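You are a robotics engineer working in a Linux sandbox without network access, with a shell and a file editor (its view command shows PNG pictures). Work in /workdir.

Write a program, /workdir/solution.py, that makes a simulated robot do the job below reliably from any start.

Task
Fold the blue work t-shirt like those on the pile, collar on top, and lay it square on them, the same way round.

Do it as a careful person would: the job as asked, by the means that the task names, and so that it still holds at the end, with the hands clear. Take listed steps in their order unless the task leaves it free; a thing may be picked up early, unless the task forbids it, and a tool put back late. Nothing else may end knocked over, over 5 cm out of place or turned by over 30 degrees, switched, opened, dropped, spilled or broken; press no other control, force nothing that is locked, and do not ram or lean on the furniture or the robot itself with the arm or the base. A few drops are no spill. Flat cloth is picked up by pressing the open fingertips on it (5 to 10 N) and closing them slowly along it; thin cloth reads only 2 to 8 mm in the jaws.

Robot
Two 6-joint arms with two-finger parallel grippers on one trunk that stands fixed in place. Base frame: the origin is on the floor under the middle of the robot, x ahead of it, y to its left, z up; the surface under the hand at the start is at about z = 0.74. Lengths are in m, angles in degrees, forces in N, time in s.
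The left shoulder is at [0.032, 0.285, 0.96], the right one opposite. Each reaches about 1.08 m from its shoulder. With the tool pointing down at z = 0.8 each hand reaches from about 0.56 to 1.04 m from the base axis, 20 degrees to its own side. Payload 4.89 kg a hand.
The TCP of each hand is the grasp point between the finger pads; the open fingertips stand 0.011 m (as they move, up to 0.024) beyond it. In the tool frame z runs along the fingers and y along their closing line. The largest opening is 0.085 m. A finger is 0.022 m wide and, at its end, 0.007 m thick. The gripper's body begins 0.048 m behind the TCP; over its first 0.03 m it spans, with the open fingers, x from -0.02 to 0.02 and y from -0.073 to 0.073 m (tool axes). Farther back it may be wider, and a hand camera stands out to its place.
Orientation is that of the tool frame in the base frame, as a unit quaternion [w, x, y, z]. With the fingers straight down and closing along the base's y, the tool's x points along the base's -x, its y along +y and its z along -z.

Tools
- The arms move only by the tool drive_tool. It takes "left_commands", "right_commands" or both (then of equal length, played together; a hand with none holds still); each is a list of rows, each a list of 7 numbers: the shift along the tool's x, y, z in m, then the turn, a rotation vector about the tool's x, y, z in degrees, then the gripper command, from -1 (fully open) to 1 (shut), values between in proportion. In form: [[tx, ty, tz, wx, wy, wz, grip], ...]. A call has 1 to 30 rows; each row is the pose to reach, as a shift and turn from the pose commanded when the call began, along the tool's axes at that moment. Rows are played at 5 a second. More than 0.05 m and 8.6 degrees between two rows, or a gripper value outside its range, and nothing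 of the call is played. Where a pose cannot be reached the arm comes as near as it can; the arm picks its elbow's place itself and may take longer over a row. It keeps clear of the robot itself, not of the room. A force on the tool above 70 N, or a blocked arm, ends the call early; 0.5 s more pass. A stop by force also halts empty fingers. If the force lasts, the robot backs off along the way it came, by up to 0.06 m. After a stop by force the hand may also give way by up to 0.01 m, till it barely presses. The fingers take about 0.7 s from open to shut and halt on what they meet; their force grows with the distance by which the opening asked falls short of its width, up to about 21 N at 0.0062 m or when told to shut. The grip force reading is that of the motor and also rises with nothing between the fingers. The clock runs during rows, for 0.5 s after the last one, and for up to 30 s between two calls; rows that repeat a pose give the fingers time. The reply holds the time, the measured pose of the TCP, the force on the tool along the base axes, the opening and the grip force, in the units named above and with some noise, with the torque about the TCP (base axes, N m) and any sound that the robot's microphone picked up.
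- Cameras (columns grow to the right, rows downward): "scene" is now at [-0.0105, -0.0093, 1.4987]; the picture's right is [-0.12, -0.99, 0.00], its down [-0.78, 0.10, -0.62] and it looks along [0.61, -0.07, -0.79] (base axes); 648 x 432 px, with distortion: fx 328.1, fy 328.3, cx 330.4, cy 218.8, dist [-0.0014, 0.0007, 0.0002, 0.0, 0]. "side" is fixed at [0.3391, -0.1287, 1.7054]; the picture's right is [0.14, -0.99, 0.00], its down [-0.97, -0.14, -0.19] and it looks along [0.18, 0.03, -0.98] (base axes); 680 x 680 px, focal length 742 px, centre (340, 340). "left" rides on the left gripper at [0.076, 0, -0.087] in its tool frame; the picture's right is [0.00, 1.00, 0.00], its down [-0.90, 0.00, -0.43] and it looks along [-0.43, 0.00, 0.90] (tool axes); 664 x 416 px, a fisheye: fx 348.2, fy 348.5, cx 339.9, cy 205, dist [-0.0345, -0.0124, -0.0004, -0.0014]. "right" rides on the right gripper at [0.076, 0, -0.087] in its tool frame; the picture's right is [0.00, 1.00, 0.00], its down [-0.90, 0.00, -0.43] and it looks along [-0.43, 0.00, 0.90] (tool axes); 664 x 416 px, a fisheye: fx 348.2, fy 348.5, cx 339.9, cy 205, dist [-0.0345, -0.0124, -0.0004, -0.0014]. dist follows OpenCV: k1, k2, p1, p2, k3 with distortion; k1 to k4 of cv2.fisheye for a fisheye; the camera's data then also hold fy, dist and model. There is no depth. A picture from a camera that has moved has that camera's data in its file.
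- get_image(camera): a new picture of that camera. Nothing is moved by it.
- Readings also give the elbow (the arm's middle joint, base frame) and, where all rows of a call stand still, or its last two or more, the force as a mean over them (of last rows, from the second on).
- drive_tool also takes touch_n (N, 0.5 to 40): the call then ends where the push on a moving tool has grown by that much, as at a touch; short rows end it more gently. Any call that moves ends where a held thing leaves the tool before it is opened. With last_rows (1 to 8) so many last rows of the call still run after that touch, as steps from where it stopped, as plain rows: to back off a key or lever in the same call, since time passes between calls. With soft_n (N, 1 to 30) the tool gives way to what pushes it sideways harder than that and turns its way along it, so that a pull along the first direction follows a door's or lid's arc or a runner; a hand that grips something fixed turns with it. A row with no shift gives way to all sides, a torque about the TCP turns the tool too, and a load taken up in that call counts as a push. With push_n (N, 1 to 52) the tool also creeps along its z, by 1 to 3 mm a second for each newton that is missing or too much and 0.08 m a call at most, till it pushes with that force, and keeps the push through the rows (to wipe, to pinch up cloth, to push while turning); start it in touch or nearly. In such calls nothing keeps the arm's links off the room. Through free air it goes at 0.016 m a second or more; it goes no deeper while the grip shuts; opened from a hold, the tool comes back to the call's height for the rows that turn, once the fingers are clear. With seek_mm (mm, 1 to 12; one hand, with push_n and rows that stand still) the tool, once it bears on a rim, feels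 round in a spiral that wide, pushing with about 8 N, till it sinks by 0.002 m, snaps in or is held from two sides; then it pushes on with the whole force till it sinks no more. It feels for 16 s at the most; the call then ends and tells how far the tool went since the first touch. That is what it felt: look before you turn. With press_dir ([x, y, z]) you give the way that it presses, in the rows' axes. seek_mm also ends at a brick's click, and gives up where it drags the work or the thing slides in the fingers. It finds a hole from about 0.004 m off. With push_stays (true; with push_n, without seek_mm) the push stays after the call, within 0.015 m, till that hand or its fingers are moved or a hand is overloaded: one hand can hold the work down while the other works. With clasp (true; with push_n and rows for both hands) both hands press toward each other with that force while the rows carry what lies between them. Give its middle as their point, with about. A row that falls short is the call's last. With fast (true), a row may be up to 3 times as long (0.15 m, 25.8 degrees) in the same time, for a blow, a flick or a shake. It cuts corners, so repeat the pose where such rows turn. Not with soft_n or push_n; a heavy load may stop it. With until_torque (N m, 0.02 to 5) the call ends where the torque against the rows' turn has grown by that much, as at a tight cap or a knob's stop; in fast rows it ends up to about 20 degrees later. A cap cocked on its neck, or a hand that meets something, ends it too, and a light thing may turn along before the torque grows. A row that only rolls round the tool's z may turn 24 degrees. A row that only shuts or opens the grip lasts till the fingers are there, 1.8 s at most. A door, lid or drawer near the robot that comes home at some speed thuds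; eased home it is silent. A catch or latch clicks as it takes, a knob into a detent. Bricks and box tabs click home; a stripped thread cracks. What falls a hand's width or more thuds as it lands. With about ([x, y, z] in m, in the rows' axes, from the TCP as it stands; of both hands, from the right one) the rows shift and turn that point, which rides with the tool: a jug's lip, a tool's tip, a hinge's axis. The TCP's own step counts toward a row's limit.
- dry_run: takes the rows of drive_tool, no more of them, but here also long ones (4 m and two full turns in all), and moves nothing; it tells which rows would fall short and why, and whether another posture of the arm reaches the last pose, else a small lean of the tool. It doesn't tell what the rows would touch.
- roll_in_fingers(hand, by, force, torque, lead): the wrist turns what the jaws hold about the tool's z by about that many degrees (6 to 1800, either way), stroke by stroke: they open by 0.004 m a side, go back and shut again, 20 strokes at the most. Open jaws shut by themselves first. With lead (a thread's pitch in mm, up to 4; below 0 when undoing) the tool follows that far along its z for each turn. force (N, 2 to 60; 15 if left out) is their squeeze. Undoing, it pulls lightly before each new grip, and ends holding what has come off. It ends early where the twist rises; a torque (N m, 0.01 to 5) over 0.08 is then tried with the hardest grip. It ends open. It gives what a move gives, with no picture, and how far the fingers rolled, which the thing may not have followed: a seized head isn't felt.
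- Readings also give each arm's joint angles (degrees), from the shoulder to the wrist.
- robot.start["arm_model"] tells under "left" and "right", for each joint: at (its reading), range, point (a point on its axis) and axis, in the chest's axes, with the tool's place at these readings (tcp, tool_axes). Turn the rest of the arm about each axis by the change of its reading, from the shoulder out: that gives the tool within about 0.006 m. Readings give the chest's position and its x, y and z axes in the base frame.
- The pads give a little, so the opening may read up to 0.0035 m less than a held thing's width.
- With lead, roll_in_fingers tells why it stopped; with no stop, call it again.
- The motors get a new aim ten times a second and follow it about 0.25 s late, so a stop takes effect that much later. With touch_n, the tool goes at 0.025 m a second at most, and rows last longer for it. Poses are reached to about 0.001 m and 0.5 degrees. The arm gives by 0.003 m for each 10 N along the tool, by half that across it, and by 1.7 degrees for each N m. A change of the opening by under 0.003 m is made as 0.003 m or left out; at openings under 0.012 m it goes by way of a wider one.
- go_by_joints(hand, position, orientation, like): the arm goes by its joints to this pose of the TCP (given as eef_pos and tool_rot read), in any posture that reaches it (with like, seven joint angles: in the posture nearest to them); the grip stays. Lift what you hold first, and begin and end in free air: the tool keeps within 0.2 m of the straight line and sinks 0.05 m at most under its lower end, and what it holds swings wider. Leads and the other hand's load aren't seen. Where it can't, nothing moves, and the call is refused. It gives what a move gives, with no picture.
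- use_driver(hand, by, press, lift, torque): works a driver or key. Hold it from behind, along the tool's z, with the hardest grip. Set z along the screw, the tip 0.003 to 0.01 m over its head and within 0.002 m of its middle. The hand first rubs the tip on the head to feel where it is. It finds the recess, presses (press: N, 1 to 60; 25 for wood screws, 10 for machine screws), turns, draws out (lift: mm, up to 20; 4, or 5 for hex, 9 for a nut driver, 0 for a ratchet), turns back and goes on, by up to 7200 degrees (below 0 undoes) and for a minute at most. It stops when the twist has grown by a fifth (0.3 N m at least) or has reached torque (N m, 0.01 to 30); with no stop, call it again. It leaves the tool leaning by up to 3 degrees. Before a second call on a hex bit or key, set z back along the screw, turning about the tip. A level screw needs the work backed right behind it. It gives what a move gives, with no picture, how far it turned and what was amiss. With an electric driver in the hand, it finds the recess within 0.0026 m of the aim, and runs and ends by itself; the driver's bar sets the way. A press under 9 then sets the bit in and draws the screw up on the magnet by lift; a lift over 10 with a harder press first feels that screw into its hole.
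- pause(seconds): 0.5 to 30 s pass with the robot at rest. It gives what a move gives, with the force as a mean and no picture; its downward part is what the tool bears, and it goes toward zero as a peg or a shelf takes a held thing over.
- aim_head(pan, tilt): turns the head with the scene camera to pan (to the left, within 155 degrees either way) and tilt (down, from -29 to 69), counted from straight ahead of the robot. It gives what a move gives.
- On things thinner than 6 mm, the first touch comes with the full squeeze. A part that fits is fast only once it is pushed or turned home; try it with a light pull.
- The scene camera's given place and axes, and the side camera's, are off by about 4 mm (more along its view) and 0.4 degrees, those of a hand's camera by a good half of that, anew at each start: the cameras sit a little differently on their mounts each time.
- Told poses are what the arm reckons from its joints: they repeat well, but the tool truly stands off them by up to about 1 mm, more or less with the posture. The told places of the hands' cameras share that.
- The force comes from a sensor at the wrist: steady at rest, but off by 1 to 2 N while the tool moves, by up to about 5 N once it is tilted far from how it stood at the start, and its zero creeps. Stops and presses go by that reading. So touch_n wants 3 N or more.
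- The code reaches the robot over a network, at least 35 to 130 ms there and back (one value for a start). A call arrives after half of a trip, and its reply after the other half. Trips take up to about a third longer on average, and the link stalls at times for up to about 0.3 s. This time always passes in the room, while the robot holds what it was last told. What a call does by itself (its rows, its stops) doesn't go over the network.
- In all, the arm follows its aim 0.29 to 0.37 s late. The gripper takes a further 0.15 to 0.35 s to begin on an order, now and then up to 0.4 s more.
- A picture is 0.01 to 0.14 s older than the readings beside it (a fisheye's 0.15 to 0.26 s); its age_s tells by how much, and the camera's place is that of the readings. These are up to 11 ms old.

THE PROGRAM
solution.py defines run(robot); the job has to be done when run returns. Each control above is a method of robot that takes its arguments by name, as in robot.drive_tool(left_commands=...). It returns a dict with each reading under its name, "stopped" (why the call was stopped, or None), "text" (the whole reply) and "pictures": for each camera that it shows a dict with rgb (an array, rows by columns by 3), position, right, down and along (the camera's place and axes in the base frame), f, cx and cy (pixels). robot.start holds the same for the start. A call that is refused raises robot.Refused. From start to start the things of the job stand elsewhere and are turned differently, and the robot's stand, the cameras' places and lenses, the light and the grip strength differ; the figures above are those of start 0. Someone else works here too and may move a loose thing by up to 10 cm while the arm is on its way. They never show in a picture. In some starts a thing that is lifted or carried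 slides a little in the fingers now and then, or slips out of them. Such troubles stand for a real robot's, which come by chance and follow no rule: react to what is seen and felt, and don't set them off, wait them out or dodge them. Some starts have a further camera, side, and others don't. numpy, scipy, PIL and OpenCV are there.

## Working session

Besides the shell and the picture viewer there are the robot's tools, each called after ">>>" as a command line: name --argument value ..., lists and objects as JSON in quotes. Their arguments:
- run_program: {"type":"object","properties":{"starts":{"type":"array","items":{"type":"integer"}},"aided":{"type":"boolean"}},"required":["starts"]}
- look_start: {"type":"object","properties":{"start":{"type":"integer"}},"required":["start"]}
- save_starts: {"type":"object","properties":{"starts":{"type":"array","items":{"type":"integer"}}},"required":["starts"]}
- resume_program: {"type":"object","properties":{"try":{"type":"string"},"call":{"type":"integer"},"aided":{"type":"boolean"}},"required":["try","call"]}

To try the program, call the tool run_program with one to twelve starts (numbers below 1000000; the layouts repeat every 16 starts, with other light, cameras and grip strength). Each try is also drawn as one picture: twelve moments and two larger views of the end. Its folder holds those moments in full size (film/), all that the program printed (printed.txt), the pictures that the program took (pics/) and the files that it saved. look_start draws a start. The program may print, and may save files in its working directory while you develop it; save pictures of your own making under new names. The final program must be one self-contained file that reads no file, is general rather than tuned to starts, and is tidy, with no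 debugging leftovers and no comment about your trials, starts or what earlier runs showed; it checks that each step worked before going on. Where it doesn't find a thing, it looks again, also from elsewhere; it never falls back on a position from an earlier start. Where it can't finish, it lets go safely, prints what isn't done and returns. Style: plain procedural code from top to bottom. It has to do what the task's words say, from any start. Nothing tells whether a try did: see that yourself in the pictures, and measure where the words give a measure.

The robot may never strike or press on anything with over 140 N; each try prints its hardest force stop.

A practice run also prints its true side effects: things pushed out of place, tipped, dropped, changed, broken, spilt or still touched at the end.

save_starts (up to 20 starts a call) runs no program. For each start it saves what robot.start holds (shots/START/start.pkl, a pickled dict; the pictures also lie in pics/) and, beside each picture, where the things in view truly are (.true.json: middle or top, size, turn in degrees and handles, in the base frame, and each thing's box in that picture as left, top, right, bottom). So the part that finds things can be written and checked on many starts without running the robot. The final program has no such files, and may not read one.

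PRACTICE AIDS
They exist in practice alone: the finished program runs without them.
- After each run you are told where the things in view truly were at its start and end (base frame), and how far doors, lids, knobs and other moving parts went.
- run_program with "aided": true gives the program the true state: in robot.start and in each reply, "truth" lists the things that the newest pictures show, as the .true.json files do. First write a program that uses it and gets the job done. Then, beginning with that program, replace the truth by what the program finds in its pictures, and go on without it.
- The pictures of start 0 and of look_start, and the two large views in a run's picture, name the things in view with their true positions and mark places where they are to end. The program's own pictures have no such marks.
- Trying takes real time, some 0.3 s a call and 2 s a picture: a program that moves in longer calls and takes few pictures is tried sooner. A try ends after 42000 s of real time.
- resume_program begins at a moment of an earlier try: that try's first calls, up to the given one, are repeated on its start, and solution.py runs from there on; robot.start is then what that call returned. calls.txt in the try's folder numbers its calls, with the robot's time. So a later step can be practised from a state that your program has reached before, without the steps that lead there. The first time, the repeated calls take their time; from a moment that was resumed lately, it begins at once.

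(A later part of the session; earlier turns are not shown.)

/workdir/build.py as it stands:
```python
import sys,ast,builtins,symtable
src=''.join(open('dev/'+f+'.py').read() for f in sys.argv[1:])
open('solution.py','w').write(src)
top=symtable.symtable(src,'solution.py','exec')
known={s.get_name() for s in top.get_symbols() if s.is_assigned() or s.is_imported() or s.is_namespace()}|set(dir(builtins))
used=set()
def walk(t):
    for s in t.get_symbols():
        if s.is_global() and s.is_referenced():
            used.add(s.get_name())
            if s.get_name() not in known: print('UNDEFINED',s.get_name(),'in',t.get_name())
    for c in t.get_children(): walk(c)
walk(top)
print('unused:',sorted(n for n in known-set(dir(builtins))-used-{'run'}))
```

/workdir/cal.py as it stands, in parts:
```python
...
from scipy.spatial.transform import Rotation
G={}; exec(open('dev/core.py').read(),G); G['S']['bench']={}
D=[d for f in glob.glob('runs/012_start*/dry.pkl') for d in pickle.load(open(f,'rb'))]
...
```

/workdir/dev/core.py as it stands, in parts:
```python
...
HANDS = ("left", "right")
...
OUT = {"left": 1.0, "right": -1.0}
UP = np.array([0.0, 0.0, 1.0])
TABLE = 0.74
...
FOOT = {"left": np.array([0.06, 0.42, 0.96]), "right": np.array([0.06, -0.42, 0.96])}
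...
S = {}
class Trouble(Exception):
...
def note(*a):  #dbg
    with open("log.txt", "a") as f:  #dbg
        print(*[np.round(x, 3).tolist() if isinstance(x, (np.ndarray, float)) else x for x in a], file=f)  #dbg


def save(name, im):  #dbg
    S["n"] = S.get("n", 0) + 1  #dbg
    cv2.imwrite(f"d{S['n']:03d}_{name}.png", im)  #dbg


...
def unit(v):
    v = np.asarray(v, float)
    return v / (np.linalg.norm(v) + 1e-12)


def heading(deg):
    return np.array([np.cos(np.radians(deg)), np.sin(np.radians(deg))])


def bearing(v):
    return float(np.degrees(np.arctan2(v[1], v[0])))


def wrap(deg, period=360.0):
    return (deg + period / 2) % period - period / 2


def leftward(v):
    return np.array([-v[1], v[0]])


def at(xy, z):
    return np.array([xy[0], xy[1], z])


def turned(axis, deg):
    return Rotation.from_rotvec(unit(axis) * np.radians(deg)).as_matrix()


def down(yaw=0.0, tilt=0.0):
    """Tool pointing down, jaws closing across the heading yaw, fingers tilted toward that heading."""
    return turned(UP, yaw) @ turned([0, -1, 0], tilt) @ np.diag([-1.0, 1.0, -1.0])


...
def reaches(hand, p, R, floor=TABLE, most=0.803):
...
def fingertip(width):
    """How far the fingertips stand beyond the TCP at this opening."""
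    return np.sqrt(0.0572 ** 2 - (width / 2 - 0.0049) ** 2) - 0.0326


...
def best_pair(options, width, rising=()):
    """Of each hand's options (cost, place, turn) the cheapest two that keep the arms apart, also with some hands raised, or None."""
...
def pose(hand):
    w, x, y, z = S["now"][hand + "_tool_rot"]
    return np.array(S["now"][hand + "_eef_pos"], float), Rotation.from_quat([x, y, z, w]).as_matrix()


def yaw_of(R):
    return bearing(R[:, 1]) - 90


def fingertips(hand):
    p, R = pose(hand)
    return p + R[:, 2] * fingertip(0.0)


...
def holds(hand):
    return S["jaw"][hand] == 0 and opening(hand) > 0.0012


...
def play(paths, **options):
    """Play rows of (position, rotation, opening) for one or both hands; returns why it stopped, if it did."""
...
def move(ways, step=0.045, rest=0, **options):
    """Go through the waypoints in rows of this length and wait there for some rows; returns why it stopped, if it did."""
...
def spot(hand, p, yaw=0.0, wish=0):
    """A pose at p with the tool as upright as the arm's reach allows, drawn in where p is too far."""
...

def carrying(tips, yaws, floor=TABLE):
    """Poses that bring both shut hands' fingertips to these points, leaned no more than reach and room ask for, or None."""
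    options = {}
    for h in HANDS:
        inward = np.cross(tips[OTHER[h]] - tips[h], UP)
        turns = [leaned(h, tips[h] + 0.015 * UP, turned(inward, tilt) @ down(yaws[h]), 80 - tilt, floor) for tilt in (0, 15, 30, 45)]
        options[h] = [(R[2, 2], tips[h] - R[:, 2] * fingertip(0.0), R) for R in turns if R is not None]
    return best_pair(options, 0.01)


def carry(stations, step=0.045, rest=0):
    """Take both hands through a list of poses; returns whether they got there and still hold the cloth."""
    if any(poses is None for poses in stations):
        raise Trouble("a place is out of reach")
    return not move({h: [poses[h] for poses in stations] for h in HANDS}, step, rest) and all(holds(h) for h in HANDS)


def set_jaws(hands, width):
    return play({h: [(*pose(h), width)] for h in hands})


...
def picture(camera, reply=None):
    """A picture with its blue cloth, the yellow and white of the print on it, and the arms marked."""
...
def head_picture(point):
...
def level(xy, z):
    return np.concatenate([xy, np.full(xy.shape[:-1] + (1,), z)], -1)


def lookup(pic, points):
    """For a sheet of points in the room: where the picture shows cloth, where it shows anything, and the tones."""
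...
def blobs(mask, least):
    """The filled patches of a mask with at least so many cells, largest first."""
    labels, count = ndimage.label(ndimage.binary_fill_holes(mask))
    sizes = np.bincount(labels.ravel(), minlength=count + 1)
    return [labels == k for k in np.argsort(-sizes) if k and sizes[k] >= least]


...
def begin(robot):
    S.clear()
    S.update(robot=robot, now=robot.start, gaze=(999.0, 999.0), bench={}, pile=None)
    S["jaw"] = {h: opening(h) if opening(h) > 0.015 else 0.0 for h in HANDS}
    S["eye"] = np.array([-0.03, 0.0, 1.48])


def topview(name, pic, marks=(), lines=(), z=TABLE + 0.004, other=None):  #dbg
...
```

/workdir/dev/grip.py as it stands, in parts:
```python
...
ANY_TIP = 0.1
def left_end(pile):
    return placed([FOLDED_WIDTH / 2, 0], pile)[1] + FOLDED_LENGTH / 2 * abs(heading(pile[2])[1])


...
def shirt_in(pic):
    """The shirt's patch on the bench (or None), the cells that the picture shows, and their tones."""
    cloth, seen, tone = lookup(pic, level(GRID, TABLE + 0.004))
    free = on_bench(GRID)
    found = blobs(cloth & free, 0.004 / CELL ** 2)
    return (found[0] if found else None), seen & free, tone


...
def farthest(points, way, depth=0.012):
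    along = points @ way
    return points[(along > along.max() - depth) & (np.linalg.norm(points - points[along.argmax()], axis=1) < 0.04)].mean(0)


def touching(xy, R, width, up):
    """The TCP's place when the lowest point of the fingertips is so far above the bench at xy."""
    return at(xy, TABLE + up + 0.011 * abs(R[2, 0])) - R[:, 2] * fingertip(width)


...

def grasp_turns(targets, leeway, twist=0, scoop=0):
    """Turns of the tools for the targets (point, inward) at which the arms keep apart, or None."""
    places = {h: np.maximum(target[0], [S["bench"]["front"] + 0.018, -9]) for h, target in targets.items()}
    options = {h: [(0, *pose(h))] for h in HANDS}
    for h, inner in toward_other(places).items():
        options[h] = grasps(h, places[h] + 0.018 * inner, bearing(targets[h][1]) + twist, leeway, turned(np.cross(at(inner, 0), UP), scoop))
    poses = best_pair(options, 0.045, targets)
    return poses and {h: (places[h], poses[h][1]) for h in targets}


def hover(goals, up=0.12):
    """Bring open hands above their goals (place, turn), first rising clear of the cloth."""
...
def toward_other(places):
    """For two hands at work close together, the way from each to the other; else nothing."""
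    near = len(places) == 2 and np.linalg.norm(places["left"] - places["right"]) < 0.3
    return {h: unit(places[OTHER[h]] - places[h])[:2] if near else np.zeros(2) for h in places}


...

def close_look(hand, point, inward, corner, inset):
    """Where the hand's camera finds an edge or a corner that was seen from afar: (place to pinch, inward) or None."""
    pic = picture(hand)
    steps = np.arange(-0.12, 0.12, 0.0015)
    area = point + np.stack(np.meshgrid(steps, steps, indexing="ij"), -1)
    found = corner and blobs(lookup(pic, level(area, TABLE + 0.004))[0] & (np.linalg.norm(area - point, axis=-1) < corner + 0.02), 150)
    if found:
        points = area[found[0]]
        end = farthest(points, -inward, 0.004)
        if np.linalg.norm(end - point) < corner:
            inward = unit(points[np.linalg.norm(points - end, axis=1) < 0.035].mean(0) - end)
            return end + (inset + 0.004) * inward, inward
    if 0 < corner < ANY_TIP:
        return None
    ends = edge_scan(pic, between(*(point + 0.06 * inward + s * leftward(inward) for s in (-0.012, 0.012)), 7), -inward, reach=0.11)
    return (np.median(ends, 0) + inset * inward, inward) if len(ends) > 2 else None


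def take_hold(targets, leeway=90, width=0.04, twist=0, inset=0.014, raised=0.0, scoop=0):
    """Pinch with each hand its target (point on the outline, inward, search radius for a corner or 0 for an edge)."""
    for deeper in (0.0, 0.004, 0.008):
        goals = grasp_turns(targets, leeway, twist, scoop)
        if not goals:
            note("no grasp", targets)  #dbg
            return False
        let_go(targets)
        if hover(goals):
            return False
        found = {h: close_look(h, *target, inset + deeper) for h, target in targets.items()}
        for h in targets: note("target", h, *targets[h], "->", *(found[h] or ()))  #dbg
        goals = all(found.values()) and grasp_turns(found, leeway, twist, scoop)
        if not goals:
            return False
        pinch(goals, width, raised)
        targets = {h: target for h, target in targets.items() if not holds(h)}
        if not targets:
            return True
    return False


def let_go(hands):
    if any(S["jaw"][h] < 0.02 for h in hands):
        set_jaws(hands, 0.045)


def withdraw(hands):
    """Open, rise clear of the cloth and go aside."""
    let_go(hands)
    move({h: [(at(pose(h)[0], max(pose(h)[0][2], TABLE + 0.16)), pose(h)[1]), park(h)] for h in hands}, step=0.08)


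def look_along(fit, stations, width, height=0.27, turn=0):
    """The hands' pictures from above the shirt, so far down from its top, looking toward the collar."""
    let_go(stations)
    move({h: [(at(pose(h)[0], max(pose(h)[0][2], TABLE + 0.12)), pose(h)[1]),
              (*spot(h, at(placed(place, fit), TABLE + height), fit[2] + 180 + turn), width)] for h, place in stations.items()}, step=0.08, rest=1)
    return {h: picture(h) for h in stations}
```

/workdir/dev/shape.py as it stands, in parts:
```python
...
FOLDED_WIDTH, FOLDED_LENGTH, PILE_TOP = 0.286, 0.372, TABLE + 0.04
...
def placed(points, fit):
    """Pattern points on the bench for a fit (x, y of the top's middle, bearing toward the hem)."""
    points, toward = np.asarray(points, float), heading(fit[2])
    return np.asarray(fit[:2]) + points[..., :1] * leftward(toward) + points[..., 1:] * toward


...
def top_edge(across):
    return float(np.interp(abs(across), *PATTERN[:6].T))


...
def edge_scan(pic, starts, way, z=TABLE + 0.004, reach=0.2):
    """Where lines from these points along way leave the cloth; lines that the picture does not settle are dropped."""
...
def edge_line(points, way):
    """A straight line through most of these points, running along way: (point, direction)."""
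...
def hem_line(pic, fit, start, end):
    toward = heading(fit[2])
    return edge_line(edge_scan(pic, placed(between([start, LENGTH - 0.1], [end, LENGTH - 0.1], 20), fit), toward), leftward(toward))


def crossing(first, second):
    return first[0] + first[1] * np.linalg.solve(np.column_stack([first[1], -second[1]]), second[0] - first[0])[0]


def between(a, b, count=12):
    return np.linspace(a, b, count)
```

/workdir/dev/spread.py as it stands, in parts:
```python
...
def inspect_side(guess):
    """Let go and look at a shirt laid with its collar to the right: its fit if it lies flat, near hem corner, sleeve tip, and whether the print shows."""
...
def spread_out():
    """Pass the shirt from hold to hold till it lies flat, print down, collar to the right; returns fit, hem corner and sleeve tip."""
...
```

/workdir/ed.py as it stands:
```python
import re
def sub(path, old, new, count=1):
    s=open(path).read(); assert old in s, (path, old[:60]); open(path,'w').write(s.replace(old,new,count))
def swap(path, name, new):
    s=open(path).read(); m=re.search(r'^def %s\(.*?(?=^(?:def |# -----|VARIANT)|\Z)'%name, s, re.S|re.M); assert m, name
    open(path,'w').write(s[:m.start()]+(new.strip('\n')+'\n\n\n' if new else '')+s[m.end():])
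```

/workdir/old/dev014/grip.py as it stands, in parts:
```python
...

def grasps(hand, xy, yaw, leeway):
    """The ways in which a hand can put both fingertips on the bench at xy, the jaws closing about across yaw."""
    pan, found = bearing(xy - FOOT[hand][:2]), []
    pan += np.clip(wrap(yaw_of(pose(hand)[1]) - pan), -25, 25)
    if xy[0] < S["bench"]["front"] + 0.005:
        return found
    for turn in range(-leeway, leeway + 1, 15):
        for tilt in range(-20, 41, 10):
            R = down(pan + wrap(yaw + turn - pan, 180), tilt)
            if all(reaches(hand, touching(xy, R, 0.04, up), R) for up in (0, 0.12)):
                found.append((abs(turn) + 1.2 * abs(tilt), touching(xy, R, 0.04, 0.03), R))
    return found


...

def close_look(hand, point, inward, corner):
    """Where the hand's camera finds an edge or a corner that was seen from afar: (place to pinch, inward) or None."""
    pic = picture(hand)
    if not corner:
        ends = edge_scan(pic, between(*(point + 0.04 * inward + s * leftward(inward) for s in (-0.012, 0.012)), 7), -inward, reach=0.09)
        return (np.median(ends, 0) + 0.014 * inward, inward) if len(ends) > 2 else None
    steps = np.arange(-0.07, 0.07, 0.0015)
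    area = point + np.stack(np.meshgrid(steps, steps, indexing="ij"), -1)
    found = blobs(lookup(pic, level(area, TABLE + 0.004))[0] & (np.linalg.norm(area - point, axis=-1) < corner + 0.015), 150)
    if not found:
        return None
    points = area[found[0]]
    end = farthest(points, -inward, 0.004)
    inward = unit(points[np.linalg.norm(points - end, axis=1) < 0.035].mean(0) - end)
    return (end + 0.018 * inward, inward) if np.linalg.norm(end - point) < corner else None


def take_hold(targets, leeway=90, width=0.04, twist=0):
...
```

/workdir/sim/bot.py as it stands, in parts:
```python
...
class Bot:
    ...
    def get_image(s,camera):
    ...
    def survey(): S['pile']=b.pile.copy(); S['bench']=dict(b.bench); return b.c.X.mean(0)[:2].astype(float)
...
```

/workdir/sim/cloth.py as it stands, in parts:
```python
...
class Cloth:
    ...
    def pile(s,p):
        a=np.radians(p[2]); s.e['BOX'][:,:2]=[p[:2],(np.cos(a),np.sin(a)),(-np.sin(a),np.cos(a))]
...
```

```bash
cd /workdir && cat > /tmp/e1.py <<'EOF'
from ed import sub, swap
swap('dev/core.py','carrying','''
def carrying(tips, turns, toward, wish=0, floor=TABLE):
    """Poses that bring both shut hands' fingertips to these points, or None.

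    The tools keep these turns but for a lean toward a direction, as near the wish as reach and room allow."""
    toward, options = at(toward, 0), {h: [] for h in HANDS}
    leans = sorted((abs(tip - wish) + abs(bank), tip, bank) for tip in range(-60, 61, 10) for bank in range(-60, 61, 10))
    for h in HANDS:
        if np.linalg.norm(tips[h] - FOOT[h]) > 1.14:
            return None
        for cost, tip, bank in leans:
            R = turned(np.cross(UP, toward), tip) @ turned(toward, bank) @ turns[h]
            p = tips[h] - R[:, 2] * fingertip(0.0)
            if len(options[h]) < 14 and R[2, 2] < -0.3 and reaches(h, p, R, floor):
                options[h].append((cost, p, R))
    return best_pair(options, 0.01)
''')
swap('dev/grip.py','grasps','''
def grasps(hand, xy, yaw, leeway):
    """The ways in which a hand can put both fingertips on the bench at xy, the jaws closing about across yaw."""
    pan, found = bearing(xy - FOOT[hand][:2]), []
    pan += np.clip(wrap(yaw_of(pose(hand)[1]) - pan), -45, 45)
    for turn in range(-leeway, leeway + 1, 15):
        for tilt in range(-40, 41, 10):
            R = down(pan + wrap(yaw + turn - pan, 180), tilt)
            if xy[0] - 0.03 * abs(R[0, 1]) > S["bench"]["front"] + 0.005 and all(reaches(hand, touching(xy, R, 0.04, up), R) for up in (0, 0.12)):
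                found.append((abs(turn) + 1.2 * abs(tilt), touching(xy, R, 0.04, 0.03), R))
    return found
''')
swap('dev/grip.py','grasp_turns','''
def grasp_turns(targets, leeway, ways=None):
    """Places and turns of the tools for the targets (point, inward) at which the arms keep apart, or None."""
    places = {h: np.maximum(target[0], [S["bench"]["front"] + 0.018, -9]) for h, target in targets.items()}
    options = {h: [(0, *pose(h))] for h in HANDS}
    for h, inner in toward_other(places).items():
        options[h] = grasps(h, places[h] + 0.018 * inner, bearing(ways[h]) + 90 if ways else bearing(targets[h][1]), leeway)
    poses = best_pair(options, 0.045, targets)
    return poses and {h: (places[h], poses[h][1]) for h in targets}
''')
swap('dev/grip.py','pinch','''
def pinch(goals, width, inner, raised=0.0):
    """Press the open fingertips on the cloth and close them along the bench; a finger on a hand's inner side stays in place."""
    if move({h: [(touching(xy, R, width, up + raised), R, width) for up in (0.04, 0.008, 0.002, -0.001)] for h, (xy, R) in goals.items()}):
        return
    parts = (0.75, 0.5, 0.25, 0.0, 0.0) if any(inner[h].any() for h in goals) else (0.6, 0.0)
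    if play({h: [(touching(xy + inner[h] * width * (1 - s) / 2, R, s * width, raised - 0.001 * (s > 0)), R, s * width) for s in parts] for h, (xy, R) in goals.items()}):
        set_jaws(goals, 0.0)
''')
swap('dev/grip.py','close_look','''
def close_look(hand, point, inward, corner):
    """Where the hand's camera finds an edge or a corner that was seen from afar: (point, inward) or None."""
    pic = picture(hand)
    steps = np.arange(-0.12, 0.12, 0.0015)
    area = point + np.stack(np.meshgrid(steps, steps, indexing="ij"), -1)
    found = corner and blobs(lookup(pic, level(area, TABLE + 0.004))[0] & (np.linalg.norm(area - point, axis=-1) < corner + 0.02), 150)
    if found:
        points = area[found[0]]
        end = farthest(points, -inward, 0.004)
        if np.linalg.norm(end - point) < corner:
            return end, unit(points[np.linalg.norm(points - end, axis=1) < 0.035].mean(0) - end)
    if 0 < corner < ANY_TIP:
        return None
    ends = edge_scan(pic, between(*(point + 0.06 * inward + s * leftward(inward) for s in (-0.012, 0.012)), 7), -inward, reach=0.11)
    return (np.median(ends, 0), inward) if len(ends) > 2 else None
''')
swap('dev/grip.py','take_hold','''
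def take_hold(targets, leeway=90, width=0.04, inset=0.014, ways=None, raised=0.0):
    """Pinch with each hand its target (point on the outline, inward, search radius for a corner or 0 for an edge).

    The jaws close along the edge, or else along the hand's way, which makes the pinch a hinge."""
    for deeper in (0.0, 0.004, 0.008):
        goals = grasp_turns(targets, leeway, ways)
        if not goals:
            note("no grasp", targets)  #dbg
            return False
        let_go(targets)
        if hover(goals):
            return False
        found = {h: close_look(h, *target) for h, target in targets.items()}
        for h in targets: note("target", h, *targets[h], "->", *(found[h] or ()))  #dbg
        if not all(found.values()):
            return False
        for h, (point, inward) in found.items():
            depth = inset / max(inward @ ways[h], 0.7) if ways else inset + 0.004 * (targets[h][2] > 0)
            found[h] = (point + inward * (depth + deeper), inward)
        goals = grasp_turns(found, leeway, ways)
        if not goals:
            return False
        pinch(goals, width, ways or toward_other({h: xy for h, (xy, _) in goals.items()}), raised)
        targets = {h: target for h, target in targets.items() if not holds(h)}
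        if not targets:
            return True
    return False
''')
EOF
python3 /tmp/e1.py
cat > dev/fold.py <<'EOF'

# ---------------------------------------------------------------- folding

def in_hand():
    """Where the fingertips are over the bench, and how the tools are turned."""
    return {h: fingertips(h)[:2] for h in HANDS}, {h: pose(h)[1] for h in HANDS}


def set_free(ways, width, sweep=0.0):
    """Open the fingers, each hand going its way so that the finger behind stays in place, sweep on and rise."""
    poses = {h: pose(h) for h in HANDS}
    steps = [(0.5, 0, 0), (1, 0, 0), (1, 0, 0)] + [(1, s * sweep, 0) for s in (0.33, 0.67, 1) if sweep] + [(1, sweep, 0.012), (1, sweep, 0.05)]
    move({h: [(p + at(ways[h] * (s * width / 2 + on), up + s * width / 2 * abs(R[2, 1])), R, s * width) for s, on, up in steps] for h, (p, R) in poses.items()})


def strip_x():
    return max(S["bench"]["front"] + FOLDED_WIDTH / 2 + 0.025, 0.61)


def long_edge(pic, fit, side):
    """The near (1) or far (-1) edge of a shirt that lies with its collar to the right."""
    toward = heading(fit[2])
    return edge_line(edge_scan(pic, placed(between([0.06 * side, 0.08], [0.06 * side, 0.6], 40), fit), side * leftward(toward), TABLE + 0.006), toward)


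def fold_near_side(fit, corner, tip):
    """Draw the shirt nearer by its sleeve and hem corner and fold them over onto the back; returns the strip's fit."""
    inward = heading(fit[2] - 90)
    if not take_hold({"right": (tip, inward, 0.04), "left": (corner, heading(fit[2] - 135), 0.04)}, 15, S["near width"], S["near inset"], {h: inward for h in HANDS}):
        return None
    starts, turns = in_hand()
    pull = max(placed([0, 0.3], fit)[0] - strip_x(), 0.03)
    starts = {h: starts[h] - inward * pull + leftward(inward) * OUT[h] * 0.006 for h in HANDS}
    if not carry([carrying({h: at(starts[h] + inward * pull * s, TABLE + 0.012) for h in HANDS}, turns, inward) for s in (0.9, 0.0)], 0.03):
        return None
    fit = np.array([*(fit[:2] - inward * pull), fit[2]])
    middle = at(placed([0, 0.3], fit), TABLE)
    pic = head_picture(middle)
    far, toward = long_edge(pic, fit, -1)
    inward = -leftward(toward)
    flap = {h: (far - starts[h]) @ inward - S["width"] for h in HANDS}
    note("far fold", far, bearing(toward), "fit", fit, "flap", *flap.values())  #dbg
    topview("pulled", pic, lines=[[far - toward * 0.3, far + toward * 0.3]])  #dbg

    def swung(angle, short, up):
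        tips = {h: at(starts[h] + inward * (flap[h] * (1 - np.cos(np.radians(angle))) - short[h]),
                      TABLE + up + S["near arc"] * flap[h] * np.sin(np.radians(angle))) for h in HANDS}
        return carrying(tips, turns, inward, S["near tip"] * angle / 180)

    short = {h: 0.035 for h in HANDS}
    if not carry([swung(a, {h: short[h] * a / 180 for h in HANDS}, 0.012 + 0.01 * a / 180) for a in (40, 75, 110, 145, 180)], 0.03):
        return None
    pic = head_picture(middle)
    near = long_edge(pic, fit, 1)
    for h in HANDS:
        short[h] -= np.clip(2 * ((far - crossing(near, (starts[h], inward))) @ inward - S["width"]), 0, 0.06)
    note("near fold", near[0], bearing(near[1]), "short", *short.values())  #dbg
    topview("rolled", pic, lines=[[far - toward * 0.3, far + toward * 0.3], [near[0] - near[1] * 0.3, near[0] + near[1] * 0.3]])  #dbg
    watch_hands("near")  #dbg
    if not carry([swung(180, short, 0.015)], 0.02):
        return None
    set_free({h: inward for h in HANDS}, 0.03, S["near sweep"])
    return np.array([*(far - inward * S["width"] / 2 + toward * ((fit[:2] - far) @ toward)), bearing(toward)])


def inspect_strip(guess):
    """The fit and the length of the shirt with its sides folded in."""
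    pics = look_along(guess, {"right": [0, 0.16], "left": [0, 0.65]}, 0.085)
    topview("strip", pics["right"], other=pics["left"])  #dbg
    toward, outward = heading(guess[2]), leftward(heading(guess[2]))
    edges = {}
    for side in (1, -1):
        edges[side] = np.concatenate([edge_scan(pics[h], placed(between([0.03 * side, a], [0.03 * side, b], 16), guess), side * outward)
                                      for h, a, b in (("right", 0.07, 0.3), ("left", 0.44, 0.63))])
        note("strip side", side, [(round(float((p - guess[:2]) @ toward), 2), round(float((p - guess[:2]) @ outward), 3)) for p in edges[side][::3]])  #dbg
    lines = [edge_line(edges[side], toward) for side in (1, -1)]
    axis = ((lines[0][0] + lines[1][0]) / 2, unit(lines[0][1] + lines[1][1]))
    tops = edge_scan(pics["right"], placed(between([-0.11, 0.1], [0.11, 0.1], 45), guess), -toward)
    if len(tops) < 10:
        raise Trouble("the collar is not in sight")
    fit = np.array([*(axis[0] + axis[1] * np.percentile((tops - axis[0]) @ axis[1], 5)), bearing(axis[1])])
    length = np.linalg.norm(crossing(hem_line(pics["left"], fit, -0.09, 0.09), axis) - fit[:2])
    note("strip", fit, "length", length, "width", (lines[0][0] - lines[1][0]) @ outward)  #dbg
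    return fit, length, [np.median((edges[side][:4] - fit[:2]) @ outward) for side in (1, -1)]


def chest_plan(fit, shoulders):
    """Which hand takes which shoulder, and how far the strip is drawn along first, so that both reach the fold's end well."""
    toward, plans = heading(fit[2]), []
    room = placed([0, S["length"]], fit)[1] - left_end(S["goal"]) - 0.04
    for order in (HANDS, HANDS[::-1]):
        targets = {h: (placed([edge - np.sign(edge) * S["chest side"], top_edge(0.12)], fit), toward, 0) for h, edge in zip(order, shoulders)}
        goals = grasp_turns(targets, 0, {h: toward for h in HANDS})
        for pull in np.arange(0.02, max(room, 0.03), 0.04) if goals else ():
            back, end = (carrying({h: at(xy + toward * (0.04 + along - pull), TABLE + up) for h, (xy, _) in goals.items()}, {h: R for h, (_, R) in goals.items()}, toward, tip)
                         for along, up, tip in ((0.0, 0.07, 0), (2 * S["length"] - 0.07, 0.02, S["chest tip"])))
            if back and end:
                plans.append((min(-R[:2, 2] @ toward for _, R in end.values()) - 0.5 * pull, pull, targets))
    if not plans:
        raise Trouble("the shoulders are out of reach")
    note("chest plans", [(round(p[0], 2), round(p[1], 2), next(iter(p[2]))) for p in plans])  #dbg
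    return max(plans, key=lambda plan: plan[0])[1:]


def fold_chest(fit, shoulders):
    """Take the shoulders, draw the strip along and lay the chest over the hem; returns the packet's fit."""
    toward = heading(fit[2])
    pull, targets = chest_plan(fit, shoulders)
    if not take_hold(targets, 0, S["chest width"], S["chest inset"], {h: toward for h in HANDS}):
        return None
    starts, turns = in_hand()
    start = (starts["left"] + starts["right"]) / 2
    chest = S["length"] - (start - fit[:2]) @ toward

    def held(along, up, tip):
        return carrying({h: at(starts[h] + unit(starts[h] - start) * S["pull"] / 2 + toward * along, TABLE + up) for h in HANDS}, turns, toward, tip)

    up = 0.07 if (start - toward * pull)[1] < left_end(S["pile"]) + 0.02 else 0.025
    fold = chest - pull + (0.012 if up > 0.05 else 0.0)
    end = fold + chest - 0.06
    note("chest", start, chest, "pull", pull)  #dbg
    arc = [held(fold - chest * np.cos(np.radians(a)) - 0.06 * a / 180, 0.035 + S["chest arc"] * chest * np.sin(np.radians(a)), S["chest tip"] * a / 180) for a in (40, 75, 110, 145, 180)]
    if not carry([held(0.0, up, 0), held(-pull, up, 0)] + arc, 0.04):
        return None
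    pic = head_picture(at(start + toward * fold, TABLE))
    seen = edge_scan(pic, placed(between([-0.12, fold + 0.07], [0.12, fold + 0.07], 30), [*start, fit[2]]), -toward, TABLE + 0.012)
    more = np.clip(2 * (chest - end + np.median((seen - start) @ toward)), 0, 0.08) if len(seen) > 4 else 0.04
    note("waist fold", fold, (seen - start) @ toward, "more", more)  #dbg
    topview("chest", pic, seen)  #dbg
    watch("chest", at(start + toward * fold, TABLE))  #dbg
    watch_hands("chest")  #dbg
    if not carry([held(end + more, 0.024, S["chest tip"])], 0.02):
        return None
    set_free({h: toward for h in HANDS}, 0.03, S["chest sweep"])
    return np.array([*(start + toward * (end + more - chest + S["length"] / 2)), fit[2]])


def inspect_packet(guess):
    """The middle and bearing, the length and the width of the folded shirt on the bench."""
    withdraw(["right"])
    pic = look_along(guess + [0, 0, 180], {"left": [0, 0.09]}, 0.085, 0.38, 0)["left"]
    topview("packet", pic)  #dbg
    shirt = shirt_in(pic)[0]
    if shirt is None:
        raise Trouble("the folded shirt is not in sight")
    axis = heading(guess[2])
    sides = [edge_line(edge_scan(pic, placed(between([0.03 * s, -0.14], [0.03 * s, 0.1], 20), guess), s * leftward(axis), TABLE + 0.008), axis) for s in (1, -1)]
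    middle, axis = (sides[0][0] + sides[1][0]) / 2, unit(sides[0][1] + sides[1][1])
    ends = [edge_scan(pic, placed(between([-0.11, 0.08 * s], [0.11, 0.08 * s], 40), guess), s * axis, TABLE + 0.008) for s in (1, -1)]
    if min(len(e) for e in ends) < 8:
        raise Trouble("the ends of the folded shirt are not in sight")
    collar, fold = np.percentile((ends[0] - middle) @ axis, 92), np.median((ends[1] - middle) @ axis)
    fit = np.array([*(middle + axis * (collar + fold) / 2), bearing(axis)])
    note("packet", fit, guess, "length", collar - fold, "width", (sides[0][0] - sides[1][0]) @ leftward(axis))  #dbg
    return fit, collar - fold


def watch_hands(name):  #dbg
    for h in HANDS: save(h + "_" + name, picture(h)["rgb"][..., ::-1])  #dbg


def watch(name, point):  #dbg
    pic = head_picture(point)  #dbg
    save("head_" + name, pic["rgb"][..., ::-1])  #dbg
    if "side" in S["robot"].start["pictures"] or S.get("side"): save("side_" + name, S["robot"].get_image(camera="side")["pictures"]["side"]["rgb"][..., ::-1])  #dbg


# ---------------------------------------------------------------- the pile

def above_pile(fit):
    move({"right": [spot("right", at(pose("right")[0], max(pose("right")[0][2], TABLE + 0.2)), yaw_of(pose("right")[1])),
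                    (*spot("right", at(placed([0, -0.17], fit), PILE_TOP + 0.36), fit[2]), 0.085)]}, step=0.08, rest=1)
    return picture("right")


def measure_pile(guess):
    """The pile's middle and the bearing of its collar end, from the right hand's camera above it."""
    fit = np.array(guess, float)
    for attempt in range(3):
        pic = above_pile(fit)
        axis = heading(fit[2])
        try:
            sides = [edge_line(edge_scan(pic, placed(between([0.04 * s, -0.1], [0.04 * s, 0.1]), fit), s * leftward(axis), PILE_TOP - 0.01, 0.24), axis) for s in (1, -1)]
            near = edge_line(edge_scan(pic, placed(between([-0.12, -0.08], [0.12, -0.08], 20), fit), -axis, PILE_TOP - 0.01, 0.24), leftward(axis))
        except Trouble as t:
            note("pile trouble", t)  #dbg
            fit[:2] -= 0.04 * axis
            continue
        axis = unit(sides[0][1] + sides[1][1] - leftward(near[1]))
        corners = [crossing(side, near) for side in sides]
        found = np.array([*(np.mean(corners, 0) + axis * FOLDED_LENGTH / 2), bearing(axis)])
        width = np.linalg.norm(corners[0] - corners[1])
        note("pile seen", found, width, S.get("piletruth"))  #dbg
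        if np.linalg.norm(found[:2] - fit[:2]) < 0.05 and abs(width - FOLDED_WIDTH) < 0.04:
            return found
        fit = found
    raise Trouble("the pile cannot be made out")


def slide_pile(goal, tilt):
    """Push the pile sideways to the goal with both open fingertips against its foot."""
    start = S["pile"]
    side = -np.sign((goal[:2] - start[:2]) @ leftward(heading(start[2])))

    def finger(fit, gap, up):
        R = down(fit[2] - 90 * side, tilt)
        return touching(placed([side * (FOLDED_WIDTH / 2 + 0.011 + gap), 0], fit), R, 0.08, up), R, 0.08

    move({"right": [(at(pose("right")[0], max(pose("right")[0][2], TABLE + 0.2)), pose("right")[1]), finger(start, 0.035, 0.16), finger(start, 0.035, 0.07)]}, step=0.08)
    move({"right": [finger(start, 0.035, 0.006), finger(start, 0.005, 0.006)] + [finger(start + (goal - start) * s, 0, 0.006) for s in (0.25, 0.5, 0.75, 1)]}, step=0.025)
    move({"right": [finger(goal, 0.03, 0.008), finger(goal, 0.04, 0.16)]})
    S["pile"] = measure_pile(goal)


def hanging_at(middle, height, angle, span, turns, floor=TABLE):
    """Poses that hold the packet's shoulders level about a middle, its collar end at this bearing; the turns are those for bearing 0."""
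    tips = {h: at(middle + OUT[h] * leftward(heading(angle)) * span / 2, height) for h in HANDS}
    return carrying(tips, {h: turned(UP, angle) @ turns[h] for h in HANDS}, heading(angle), S["last tip"], floor)


def draping(pile, span, turns, hang, length):
    """Poses that let the hanging packet down over the near edge of the pile and lay it on."""
    path = [(-0.03, hang + 0.03), (-0.03, hang - 0.02), (0.4 * hang, 0.75 * hang), (0.75 * hang, 0.4 * hang), (hang - 0.02, 0.05), (hang, 0.03), (hang - 0.002, S["last up"])]
    return [hanging_at(placed([0, along - length / 2], pile), PILE_TOP + up, pile[2], span + S["pull"], turns, PILE_TOP) for along, up in path]


def pile_in_reach(pile):
    """The nearest place to the left at which both hands can lay the shirt on the pile without leaning far."""
    for shift in [0.0, *np.arange(0.04, 0.7, 0.03)]:
        for turn in sorted({0.0, *np.clip([5 - pile[2], 22 - pile[2]], 0, 120 * shift)}):
            trial = pile + [-0.12 * shift * (pile[2] > 0), max(shift - 0.02, 0), turn]
            end = hanging_at(placed([0, 0.12], trial), PILE_TOP + 0.01, trial[2], 0.21, {h: down() for h in HANDS}, PILE_TOP)
            if end and end["left"][1][2, 2] < -np.cos(np.radians(S["lean"])) and all(draping(trial, 0.21, {h: down() for h in HANDS}, 0.29, FOLDED_LENGTH)):
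                return pile + [0, shift, turn]
    raise Trouble("the pile is out of reach")


def lay_on_pile(packet, length, whole):
    """Pinch the packet through all its layers at both long edges, just below the hem inside, lift it and lay it on the pile."""
    across = leftward(heading(packet[2]))
    along = whole - 0.01 - 1.5 * length - S["under"]
    targets = {h: (placed([OUT[h] * FOLDED_WIDTH / 2, along], packet), -OUT[h] * across, 0) for h in HANDS}
    if not take_hold(targets, 0, S["last width"], S["last inset"], {h: -OUT[h] * across for h in HANDS}, S["last raised"]):
        return False
    starts, turns = in_hand()
    start, span = (starts["left"] + starts["right"]) / 2, np.linalg.norm(starts["left"] - starts["right"])
    turns = {h: turned(UP, -packet[2]) @ turns[h] for h in HANDS}
    hang = length / 2 + along
    ways = draping(S["pile"], span, turns, hang, length)
    back = -heading(packet[2])
    goal, turn = placed([0, -length / 2 - 0.03], S["pile"]), S["pile"][2] - packet[2]
    note("last grip", start, span, hang)  #dbg
    watch_hands("pinched")  #dbg
    rise = [hanging_at(start + back * d * hang, TABLE + up, packet[2], span + S["pull"], turns) for d, up in ((0.0, 0.03), (0.25, 0.65 * hang), (0.6, hang + 0.07))]
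    start = start + back * 0.6 * hang
    if not carry(rise + [hanging_at(start + (goal - start) * s, TABLE + hang + 0.07, packet[2] + turn * s, span + S["pull"], turns) for s in (0.25, 0.5, 0.75)] + ways[:1], 0.035, 3):
        return False
    watch("over", at(S["pile"], 0.9))  #dbg
    watch_hands("over")  #dbg
    if not carry(ways[1:], 0.025):
        return False
    watch("down", at(S["pile"], 0.8))  #dbg
    watch_hands("down")  #dbg
    set_free({h: OUT[h] * leftward(heading(S["pile"][2])) for h in HANDS}, S["last width"], S["last sweep"])
    return True
EOF
cat > dev/exp.py <<'EOF'


def settings():
    S.update(lays=0, tried=[], until=400, first="right", taut=4.0, drag=0.14, drop=0.1, width=0.282, length=0.366, pull=0.008, lean=55, under=0.02)
    S.update({"near width": 0.03, "near inset": 0.02, "near arc": 0.6, "near tip": 30, "near sweep": 0.04,
              "chest side": 0.02, "chest width": 0.032, "chest inset": 0.02, "chest tip": 30, "chest arc": 0.7, "chest sweep": 0.05,
              "last width": 0.05, "last inset": 0.017, "last raised": 0.003, "last tip": -10, "last up": 0.012, "last sweep": 0.0})


def finish(fit, corner, tip):
    strip = fold_near_side(fit, corner, tip)
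    if strip is None:
        raise Trouble("the sides were not folded")
    strip, whole, shoulders = inspect_strip(strip)
    packet = fold_chest(strip, shoulders)
    if packet is None:
        raise Trouble("the chest was not folded")
    packet, length = inspect_packet(packet)
    home = S["pile"] = measure_pile(S["pile"])
    goal = pile_in_reach(home)
    if goal[1] > home[1]:
        slide_pile(goal, 0)
    if not lay_on_pile(packet, length, whole):
        raise Trouble("the shirt was not laid on the pile")
    withdraw(["left"])
    save("onpile", above_pile(S["pile"])["rgb"][..., ::-1])
    if goal[1] > home[1]:
        slide_pile(home, 25)
    withdraw(HANDS)
    watch("end", at(home, TABLE))


def run(robot):
    begin(robot)
    settings()
    try:
        if robot.start["time_s"] > 100:
            S.update(side=True, pile=np.array([0.607, -0.568, -16.39]), bench={'front': 0.355, 'back': 1.153, 'left': 0.739, 'right': -0.992}, shirt=np.array([0.7, 0.05]))
            S["goal"] = pile_in_reach(S["pile"])
            note("pile goal", S["goal"])
            finish(*inspect_side(np.array([0.787, -0.28, 90.0]))[:3])
        else:
            S["shirt"] = survey()
            S["goal"] = pile_in_reach(S["pile"])
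            note("pile goal", S["goal"])
            finish(*spread_out())
    except Trouble as trouble:
        note("TROUBLE", trouble)
        print(trouble)
        watch("trouble", at(S["shirt"], TABLE))
        withdraw(HANDS)
EOF
python3 build.py core shape survey grip spread fold exp; cat sim/bot.py | head -150
```

```text
unused: ['clearance']
"""Stand-in robot with my own cloth; runs solution.py closed loop."""
import pickle, sys, os, copy, time, json, glob, inspect, numpy as np, cv2
sys.path.insert(0,'/workdir/sim')
from scipy.spatial.transform import Rotation, Slerp
from rig import *
PILES={0:(0.542,-0.512,-89),1:(0.465,-0.241,-71),2:(0.532,-0.461,-87),3:(0.775,-0.39,-92),4:(0.81,-0.41,-75),5:(0.538,-0.479,-95),6:(0.538,-0.295,-103),7:(0.562,-0.878,-107),8:(0.42,-0.468,-83),9:(0.607,-0.564,-104),10:(0.64,-0.262,-100),11:(0.626,-0.464,-73),12:(0.745,-0.48,-82),13:(0.592,-0.432,-77),14:(0.727,-0.581,-73),15:(0.574,-0.375,-77)}
HEAPS=[(0.54,-0.075),(0.53,0.131),(0.553,0.116),(0.806,0.199),(0.699,0.151),(0.486,0.077),(0.563,0.177),(0.563,-0.425),(0.531,0.072),(0.567,-0.054),(0.629,0.141),(0.591,0.018),(0.705,0.064),(0.548,-0.001),(0.704,-0.127),(0.524,0.122)]
BENCH=[(.26,.74),(.20,.93),(.25,.84),(.55,.94),(.50,.89),(.21,.78),(.26,.8),(.31,.40),(.21,.80),(.36,.74),(.30,.94),(.31,.83),(.40,.79),(.25,.80),(.40,.69),(.25,.8)]
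class Refused(Exception): pass
def load(path='/workdir/solution.py'):
    G={}; exec(compile(open(path).read(),'<solution>','exec'),G); return G
def params(seed):
    g=np.random.default_rng(seed+1000); lu=lambda a,b:float(np.exp(g.uniform(np.log(a),np.log(b))))
    return dict(stretch=lu(120,400),shear=lu(40,150),bend=lu(4e-6,2e-5),mu=g.uniform(0.5,0.9),mu_self=g.uniform(0.4,0.9),drag=g.uniform(1.5,3.5))
def heap(seed):
    f=f'/tmp/heap{seed}.npy'
    if not os.path.exists(f):
        g=np.random.default_rng(seed); r=Rig(bend=2e-5,mu_self=0.9); c=r.c; c.flat([0,0,g.uniform(0,360)],g.random()<0.5)
        r.pinch({'left':(c.point((g.uniform(-.2,.2),g.uniform(0.1,0.6))),0)}); r.go(left=[0,0,1.5],speed=0.5); r.wait(1)
        r.go(left=[*g.uniform(-.06,.06,2),0.82],speed=0.5); r.release(wait=2); np.save(f,c.X-[*(c.X.min(0)+c.X.max(0))[:2]/2,0])
    return np.load(f)
class Bot:
    Refused=Refused
    def __init__(s,G,seed,**par):
        s.G=G; s.seed=seed; k=s.k=seed%16; s.rng=np.random.default_rng(seed); s.par={**params(seed),**par}; s.c=c=Cloth(**s.par)
        s.start=pickle.load(open(f'/workdir/shots/{k}/start.pkl','rb')); s.pile=np.array(PILES[k])+[0,0,90]; s.home=s.pile.copy(); c.pile(s.pile)
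        s.bench={'front':BENCH[k][0],'back':BENCH[k][0]+0.79,'left':BENCH[k][1],'right':s.pile[1]-0.47}; c.e['PAR'][8:10]=BENCH[k]
        c.X[:]=heap(seed)+[*HEAPS[k],0]; c.advance(200)
        s.t=0; s.P={}; s.w={h:0.085 for h in H}; s.grips={}; s.w0={}; s.F={h:np.zeros(3) for h in H}; s.calls=0; s.film=[]; s.warn=[]
        for h in H:
            w,x,y,z=s.start[h+'_tool_rot']; s.P[h]=(np.array(s.start[h+'_eef_pos']),Rotation.from_quat([x,y,z,w]).as_matrix())
        s.aim=dict(s.P); s.want=dict(s.w); s.slip=0
        s.cams=copy.deepcopy(s.start['pictures']); s.gaze=s.start['head pan, tilt']; s.err={n:(s.rng.normal(0,0.002,3)*q,Rotation.from_rotvec(s.rng.normal(0,0.25,3)*q,degrees=True).as_matrix()) for n,q in(('scene',1),('side',1),('left',.55),('right',.55))}
        s.restart()
    def restart(s): s.start={**s.start,**s.reply({n:s.get_image(n)['pictures'][n] for n in('scene','left','right')})}
    def truth(s):
        p=lambda *uv:s.c.point(uv).round(3).tolist()
        return [{'name':'blue','centre':[*HEAPS[s.k],0.78],'own_corners':[p(-.237,.674),p(.237,.674),p(-.365,.157),p(.365,.157)],'neck':p(0,.025),'top_z':round(float(s.c.X[:,2].max()),3)},{'name':'folded','centre':s.pile[:2].tolist(),'yaw':s.pile[2]-90}]
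    def reply(s,pics={},stopped=None):
        r={'stopped':stopped,'time_s':s.t,'text':'','pictures':pics,'truth':s.truth() if pics else []}
        for h,(p,R) in s.P.items():
            x,y,z,w=Rotation.from_matrix(R).as_quat()
            r.update({h+'_eef_pos':p.copy(),h+'_tool_rot':[w,x,y,z],h+'_grip_width':round(max(s.w[h],0.004 if s.grips.get(h) else 0),4),h+'_wrist_force':s.F[h].round(1).tolist()})
        return r
    def tip(s,h): p,R=s.P[h]; return p+R[:,2]*s.G['fingertip'](s.w[h])
    def floor(s,xy):
        a=np.radians(s.pile[2]); d=xy[:2]-s.pile[:2]
        return 0.779 if abs(d@[np.cos(a),np.sin(a)])<0.186 and abs(d@[-np.sin(a),np.cos(a)])<0.143 else T
    def sync(s): s.c.set_pins([(k,w) for h in s.grips for k,w,*_ in s.grips[h]])
    def tick(s):
        for h in H:
            (p,R),(pa,Ra)=s.P[h],s.aim[h]; q=0.33; old=s.tip(h)
            if np.abs(pa-p).max()+np.abs(Ra-R).max()>1e-6:
                s.P[h]=(p+(pa-p)*q,R@Rotation.from_rotvec(Rotation.from_matrix(R.T@Ra).as_rotvec()*q).as_matrix())
            dw=np.clip(s.want[h]-s.w[h],-0.004,0.004); tip=s.tip(h); R=s.P[h][1]; fl=s.floor(tip); low=tip[2]-0.011*abs(R[2,0])-fl
            if dw<-1e-4 and h not in s.grips and low<0.005 and s.want[h]<s.w[h]-0.003:
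                yaw=s.G['yaw_of'](R); a=np.radians(yaw); Y=R.T@np.array([[np.cos(a),-np.sin(a),0],[np.sin(a),np.cos(a),0],[0,0,1]]); base=np.array([*tip[:2],fl])
                s.grips[h]=[(k,w,Y@l[0]+R.T@(base-tip),Y@l[1]+R.T@(base-tip)) for k,w,l in grab(s.c,base,yaw,s.w[h])]; s.w0[h]=s.w[h]; s.sync()
            if h in s.grips and dw>1e-4 and s.w[h]>0.008 and (low>0.003 or s.w[h]>=s.w0[h]-0.002 or s.want[h]-s.w[h]<0.0045): del s.grips[h]; s.sync()
            if s.grips.get(h) and tip[2]>T+0.1 and s.rng.random()<s.slip*0.04: s.grips[h]=[]; s.sync(); s.warn.append(f'slip {h} {s.t:.0f}')
            s.w[h]+=dw; tip=s.tip(h)
            if tip[2]<0.765:
                a=np.radians(s.pile[2]); ax,ay=np.array([np.cos(a),np.sin(a)]),np.array([-np.sin(a),np.cos(a)])
                f=np.array([tip[:2]+R[:2,1]*g*(s.w[h]/2+0.004) for g in(-1,1)])-s.pile[:2]; u,v=f@ax,f@ay; pen=0.154-np.abs(v)
                if (np.abs(u)<0.186).all() and pen.max()>0:
                    if pen.max()>0.03: s.warn.append(f'{h} hit the pile {s.t:.0f}')
                    else:
                        sg=-np.sign(v[0]); shift=ay*sg*pen.max(); turn=np.degrees((pen[1]-pen[0])*sg/(u[1]-u[0]+1e-9))*(abs(u[1]-u[0])>0.05)*0.3*(pen.min()>-0.01)
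                        on=s.c.X[:,2]>0.777; on&=np.linalg.norm(s.c.X[:,:2]-s.pile[:2],axis=1)<0.28
                        if on.mean()>0.8: b=np.radians(turn); s.c.X[:,:2]=(s.c.X[:,:2]-s.pile[:2])@np.array([[np.cos(b),np.sin(b)],[-np.sin(b),np.cos(b)]])+s.pile[:2]+shift
                        s.pile=s.pile+[*shift,turn]; s.c.pile(s.pile)
        goal=[]
        for h in s.grips:
            q=np.clip(1-s.w[h]/s.w0[h],0,1); tip=s.tip(h); goal+=[tip+s.P[h][1]@(a+(b-a)*q) for _,_,a,b in s.grips[h]]
        goal=np.array(goal).reshape(-1,3)
        if len(goal): goal[:,2]=np.maximum(goal[:,2],[s.floor(g)+0.0013 for g in goal])
        f=s.c.advance(10,goal); i=0; s.F={h:np.zeros(3) for h in H}
        for h in s.grips: s.F[h]=f[i:i+len(s.grips[h])].sum(0).astype(float); i+=len(s.grips[h])
        s.t+=0.04
    def idle(s,t):
        for _ in range(int(round(t/0.04))): s.tick()
    def drive_tool(s,left_commands=None,right_commands=None,fast=False,touch_n=None,**k):
        cm={h:c for h,c in (('left',left_commands),('right',right_commands)) if c}; G=s.G
        assert len({len(c) for c in cm.values()})==1
        n=len(next(iter(cm.values()))); assert 1<=n<=30
        P0=dict(s.aim); lim=3 if fast else 1; F0=dict(s.F); why=None; s.idle(0.12)
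        for i in range(n):
            legs={}; dur=0.2
            for h,c in cm.items():
                p0,R0=P0[h]; p=p0+R0@np.array(c[i][:3]); R=R0@Rotation.from_rotvec(c[i][3:6],degrees=True).as_matrix()
                spin=Rotation.from_matrix(s.aim[h][1].T@R).as_rotvec(); d=np.linalg.norm(p-s.aim[h][0]); a=np.degrees(np.linalg.norm(spin))
                if d>0.05*lim+1e-3 or a>8.6*lim+0.2: raise Refused(f'row {i} {h} {d:.3f} {a:.1f}')
                legs[h]=(*s.aim[h],p,spin); s.want[h]=(1-c[i][6])/2*0.085; po=G['posture'](h,p,R)
                if touch_n: dur=max(dur,d/0.025)
                if d<0.012 and abs(s.want[h]-s.w[h])>0.004: dur=max(dur,0.2+abs(s.want[h]-s.w[h])/0.1)
                if po['span']>0.817 or po['span']<0.15 or abs(po['roll'])>178: s.warn.append(f"reach {h} {p.round(3)} {po['span']:.3f} {po['roll']:.0f} {s.where()}")
            m=int(round(dur/0.04))
            for q in np.arange(1,m+1)/m:
                for h,(p0,R0,p,spin) in legs.items(): s.aim[h]=(p0+(p-p0)*q,R0@Rotation.from_rotvec(spin*q).as_matrix())
                s.tick()
                if touch_n and any(-(s.F[h]-F0[h])@G['unit'](l[2]-l[0])>touch_n*0.7 for h,l in legs.items()): why='touch'; break
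            cl=G['gap'](*(G['beads'](G['limbs'](h,*s.aim[h],s.w[h])) for h in H))
            if cl<0.003: s.warn.append(f'clearance {cl:.3f} {s.aim["left"][0].round(2)} {s.aim["right"][0].round(2)} {s.where()}')
            if why: break
        s.idle(0.6); s.calls+=1
        for h in H: s.P[h]=s.aim[h]
        return s.reply(stopped=why)
    def where(s): return '>'.join(f.function for f in inspect.stack(0)[::-1] if f.filename=='<solution>')
    def aim_head(s,pan,tilt): s.gaze=(pan,tilt); s.idle(1.2); return s.reply()
    def pause(s,seconds): s.idle(seconds); return s.reply()
    def get_image(s,camera):
        G=s.G; told=dict(s.cams[camera])
        if camera=='scene':
            pan,tilt=np.radians(s.gaze); al=np.array([np.cos(pan)*np.cos(tilt),np.sin(pan)*np.cos(tilt),-np.sin(tilt)]); ri=np.array([np.sin(pan),-np.cos(pan),0])
            told.update(along=al,right=ri,down=np.cross(al,ri))
        elif camera in s.P:
            p,R=s.P[camera]; told.update(position=p+R@[0.076,0,-0.087],right=R@[0,1,0],down=R@[-0.903,0,-0.43],along=R@[-0.43,0,0.903])
        c=dict(told); dp,dR=s.err[camera]; c['position']=np.array(c['position'])+dp
        for a in('right','down','along'): c[a]=dR@c[a]
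        Hh,W=c['rgb'].shape[:2]
        if ('rays',camera) not in s.cams: s.cams['rays',camera]=G['rays']({**c,'right':[1,0,0],'down':[0,1,0],'along':[0,0,1]},*np.meshgrid(np.arange(W,dtype=float),np.arange(Hh,dtype=float))).astype('f4')
        d=s.cams['rays',camera]@np.array([c['right'],c['down'],c['along']],'f4'); o=c['position']; dz=np.minimum(d[...,2],-1e-3)
        hit=lambda z:(o[0]+(z-o[2])/dz*d[...,0],o[1]+(z-o[2])/dz*d[...,1])
        im=np.zeros((Hh,W,3),'u1'); im[:]=(90,90,85); x,y=hit(T); b=s.bench; on=(x>b['front'])&(x<b['back'])&(y<b['left'])&(y>b['right'])
        im[on]=(150,145,115); zb=np.where(on,dz/(T-0.002-o[2]),0).astype('f4'); a=np.radians(s.pile[2])
        for z in (0.745,0.76,0.775):
            x,y=hit(z); x=x-s.pile[0]; y=y-s.pile[1]; u,v=x*np.cos(a)+y*np.sin(a),y*np.cos(a)-x*np.sin(a)
            m=(u>-0.186)&(np.abs(v)<0.143); m[m]=u[m]<0.186-np.interp(np.abs(v[m]),*PATTERN[:6].T)
            im[m]=TEX[((0.186-u[m])*1000).astype(int),(350-v[m]*1000).astype(int)] if z>0.77 else BLUE; zb[m]=dz[m]/(z-o[2])
        u,v,_=G['project'](c,s.c.X); rel=s.c.X-o; s.c.draw(im,u,v,np.where(rel@c['along']>0.25*np.linalg.norm(rel,axis=1),1/np.linalg.norm(rel,axis=1),0),zb)
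        told['rgb']=im; s.idle(0.2)
        return s.reply({camera:told})
    def snap(s,label,centre=None,size=1.0,px=330,kind='top'):
        s.film.append((s.c.view((s.c.X.min(0)+s.c.X.max(0))[:2 if kind=='top' else 3]/2 if centre is None else np.array(centre),size,px,kind),f'{s.seed} {label} {s.t:.0f}'))
def hook(G,name,before=None,after=None):
    f=G[name]
    def g(*a,**k):
        if before: before(*a)
        r=f(*a,**k)
        if after: after(r,*a)
        return r
    G[name]=g
def batch(fn,seeds,cols=6,path='/workdir/v/m0.png'):
    import multiprocessing as mp
    cv2.setNumThreads(1)
    with mp.get_context('fork').Pool(2) as pool: out=pool.map(fn,seeds,1)
    ims=[];lab=[]
    for film,text in out:
        print(text); film=film[:cols] if cols>0 else film
        if cols>0 and film: film=film+[(film[0][0]*0,'')]*(cols-len(film))
```

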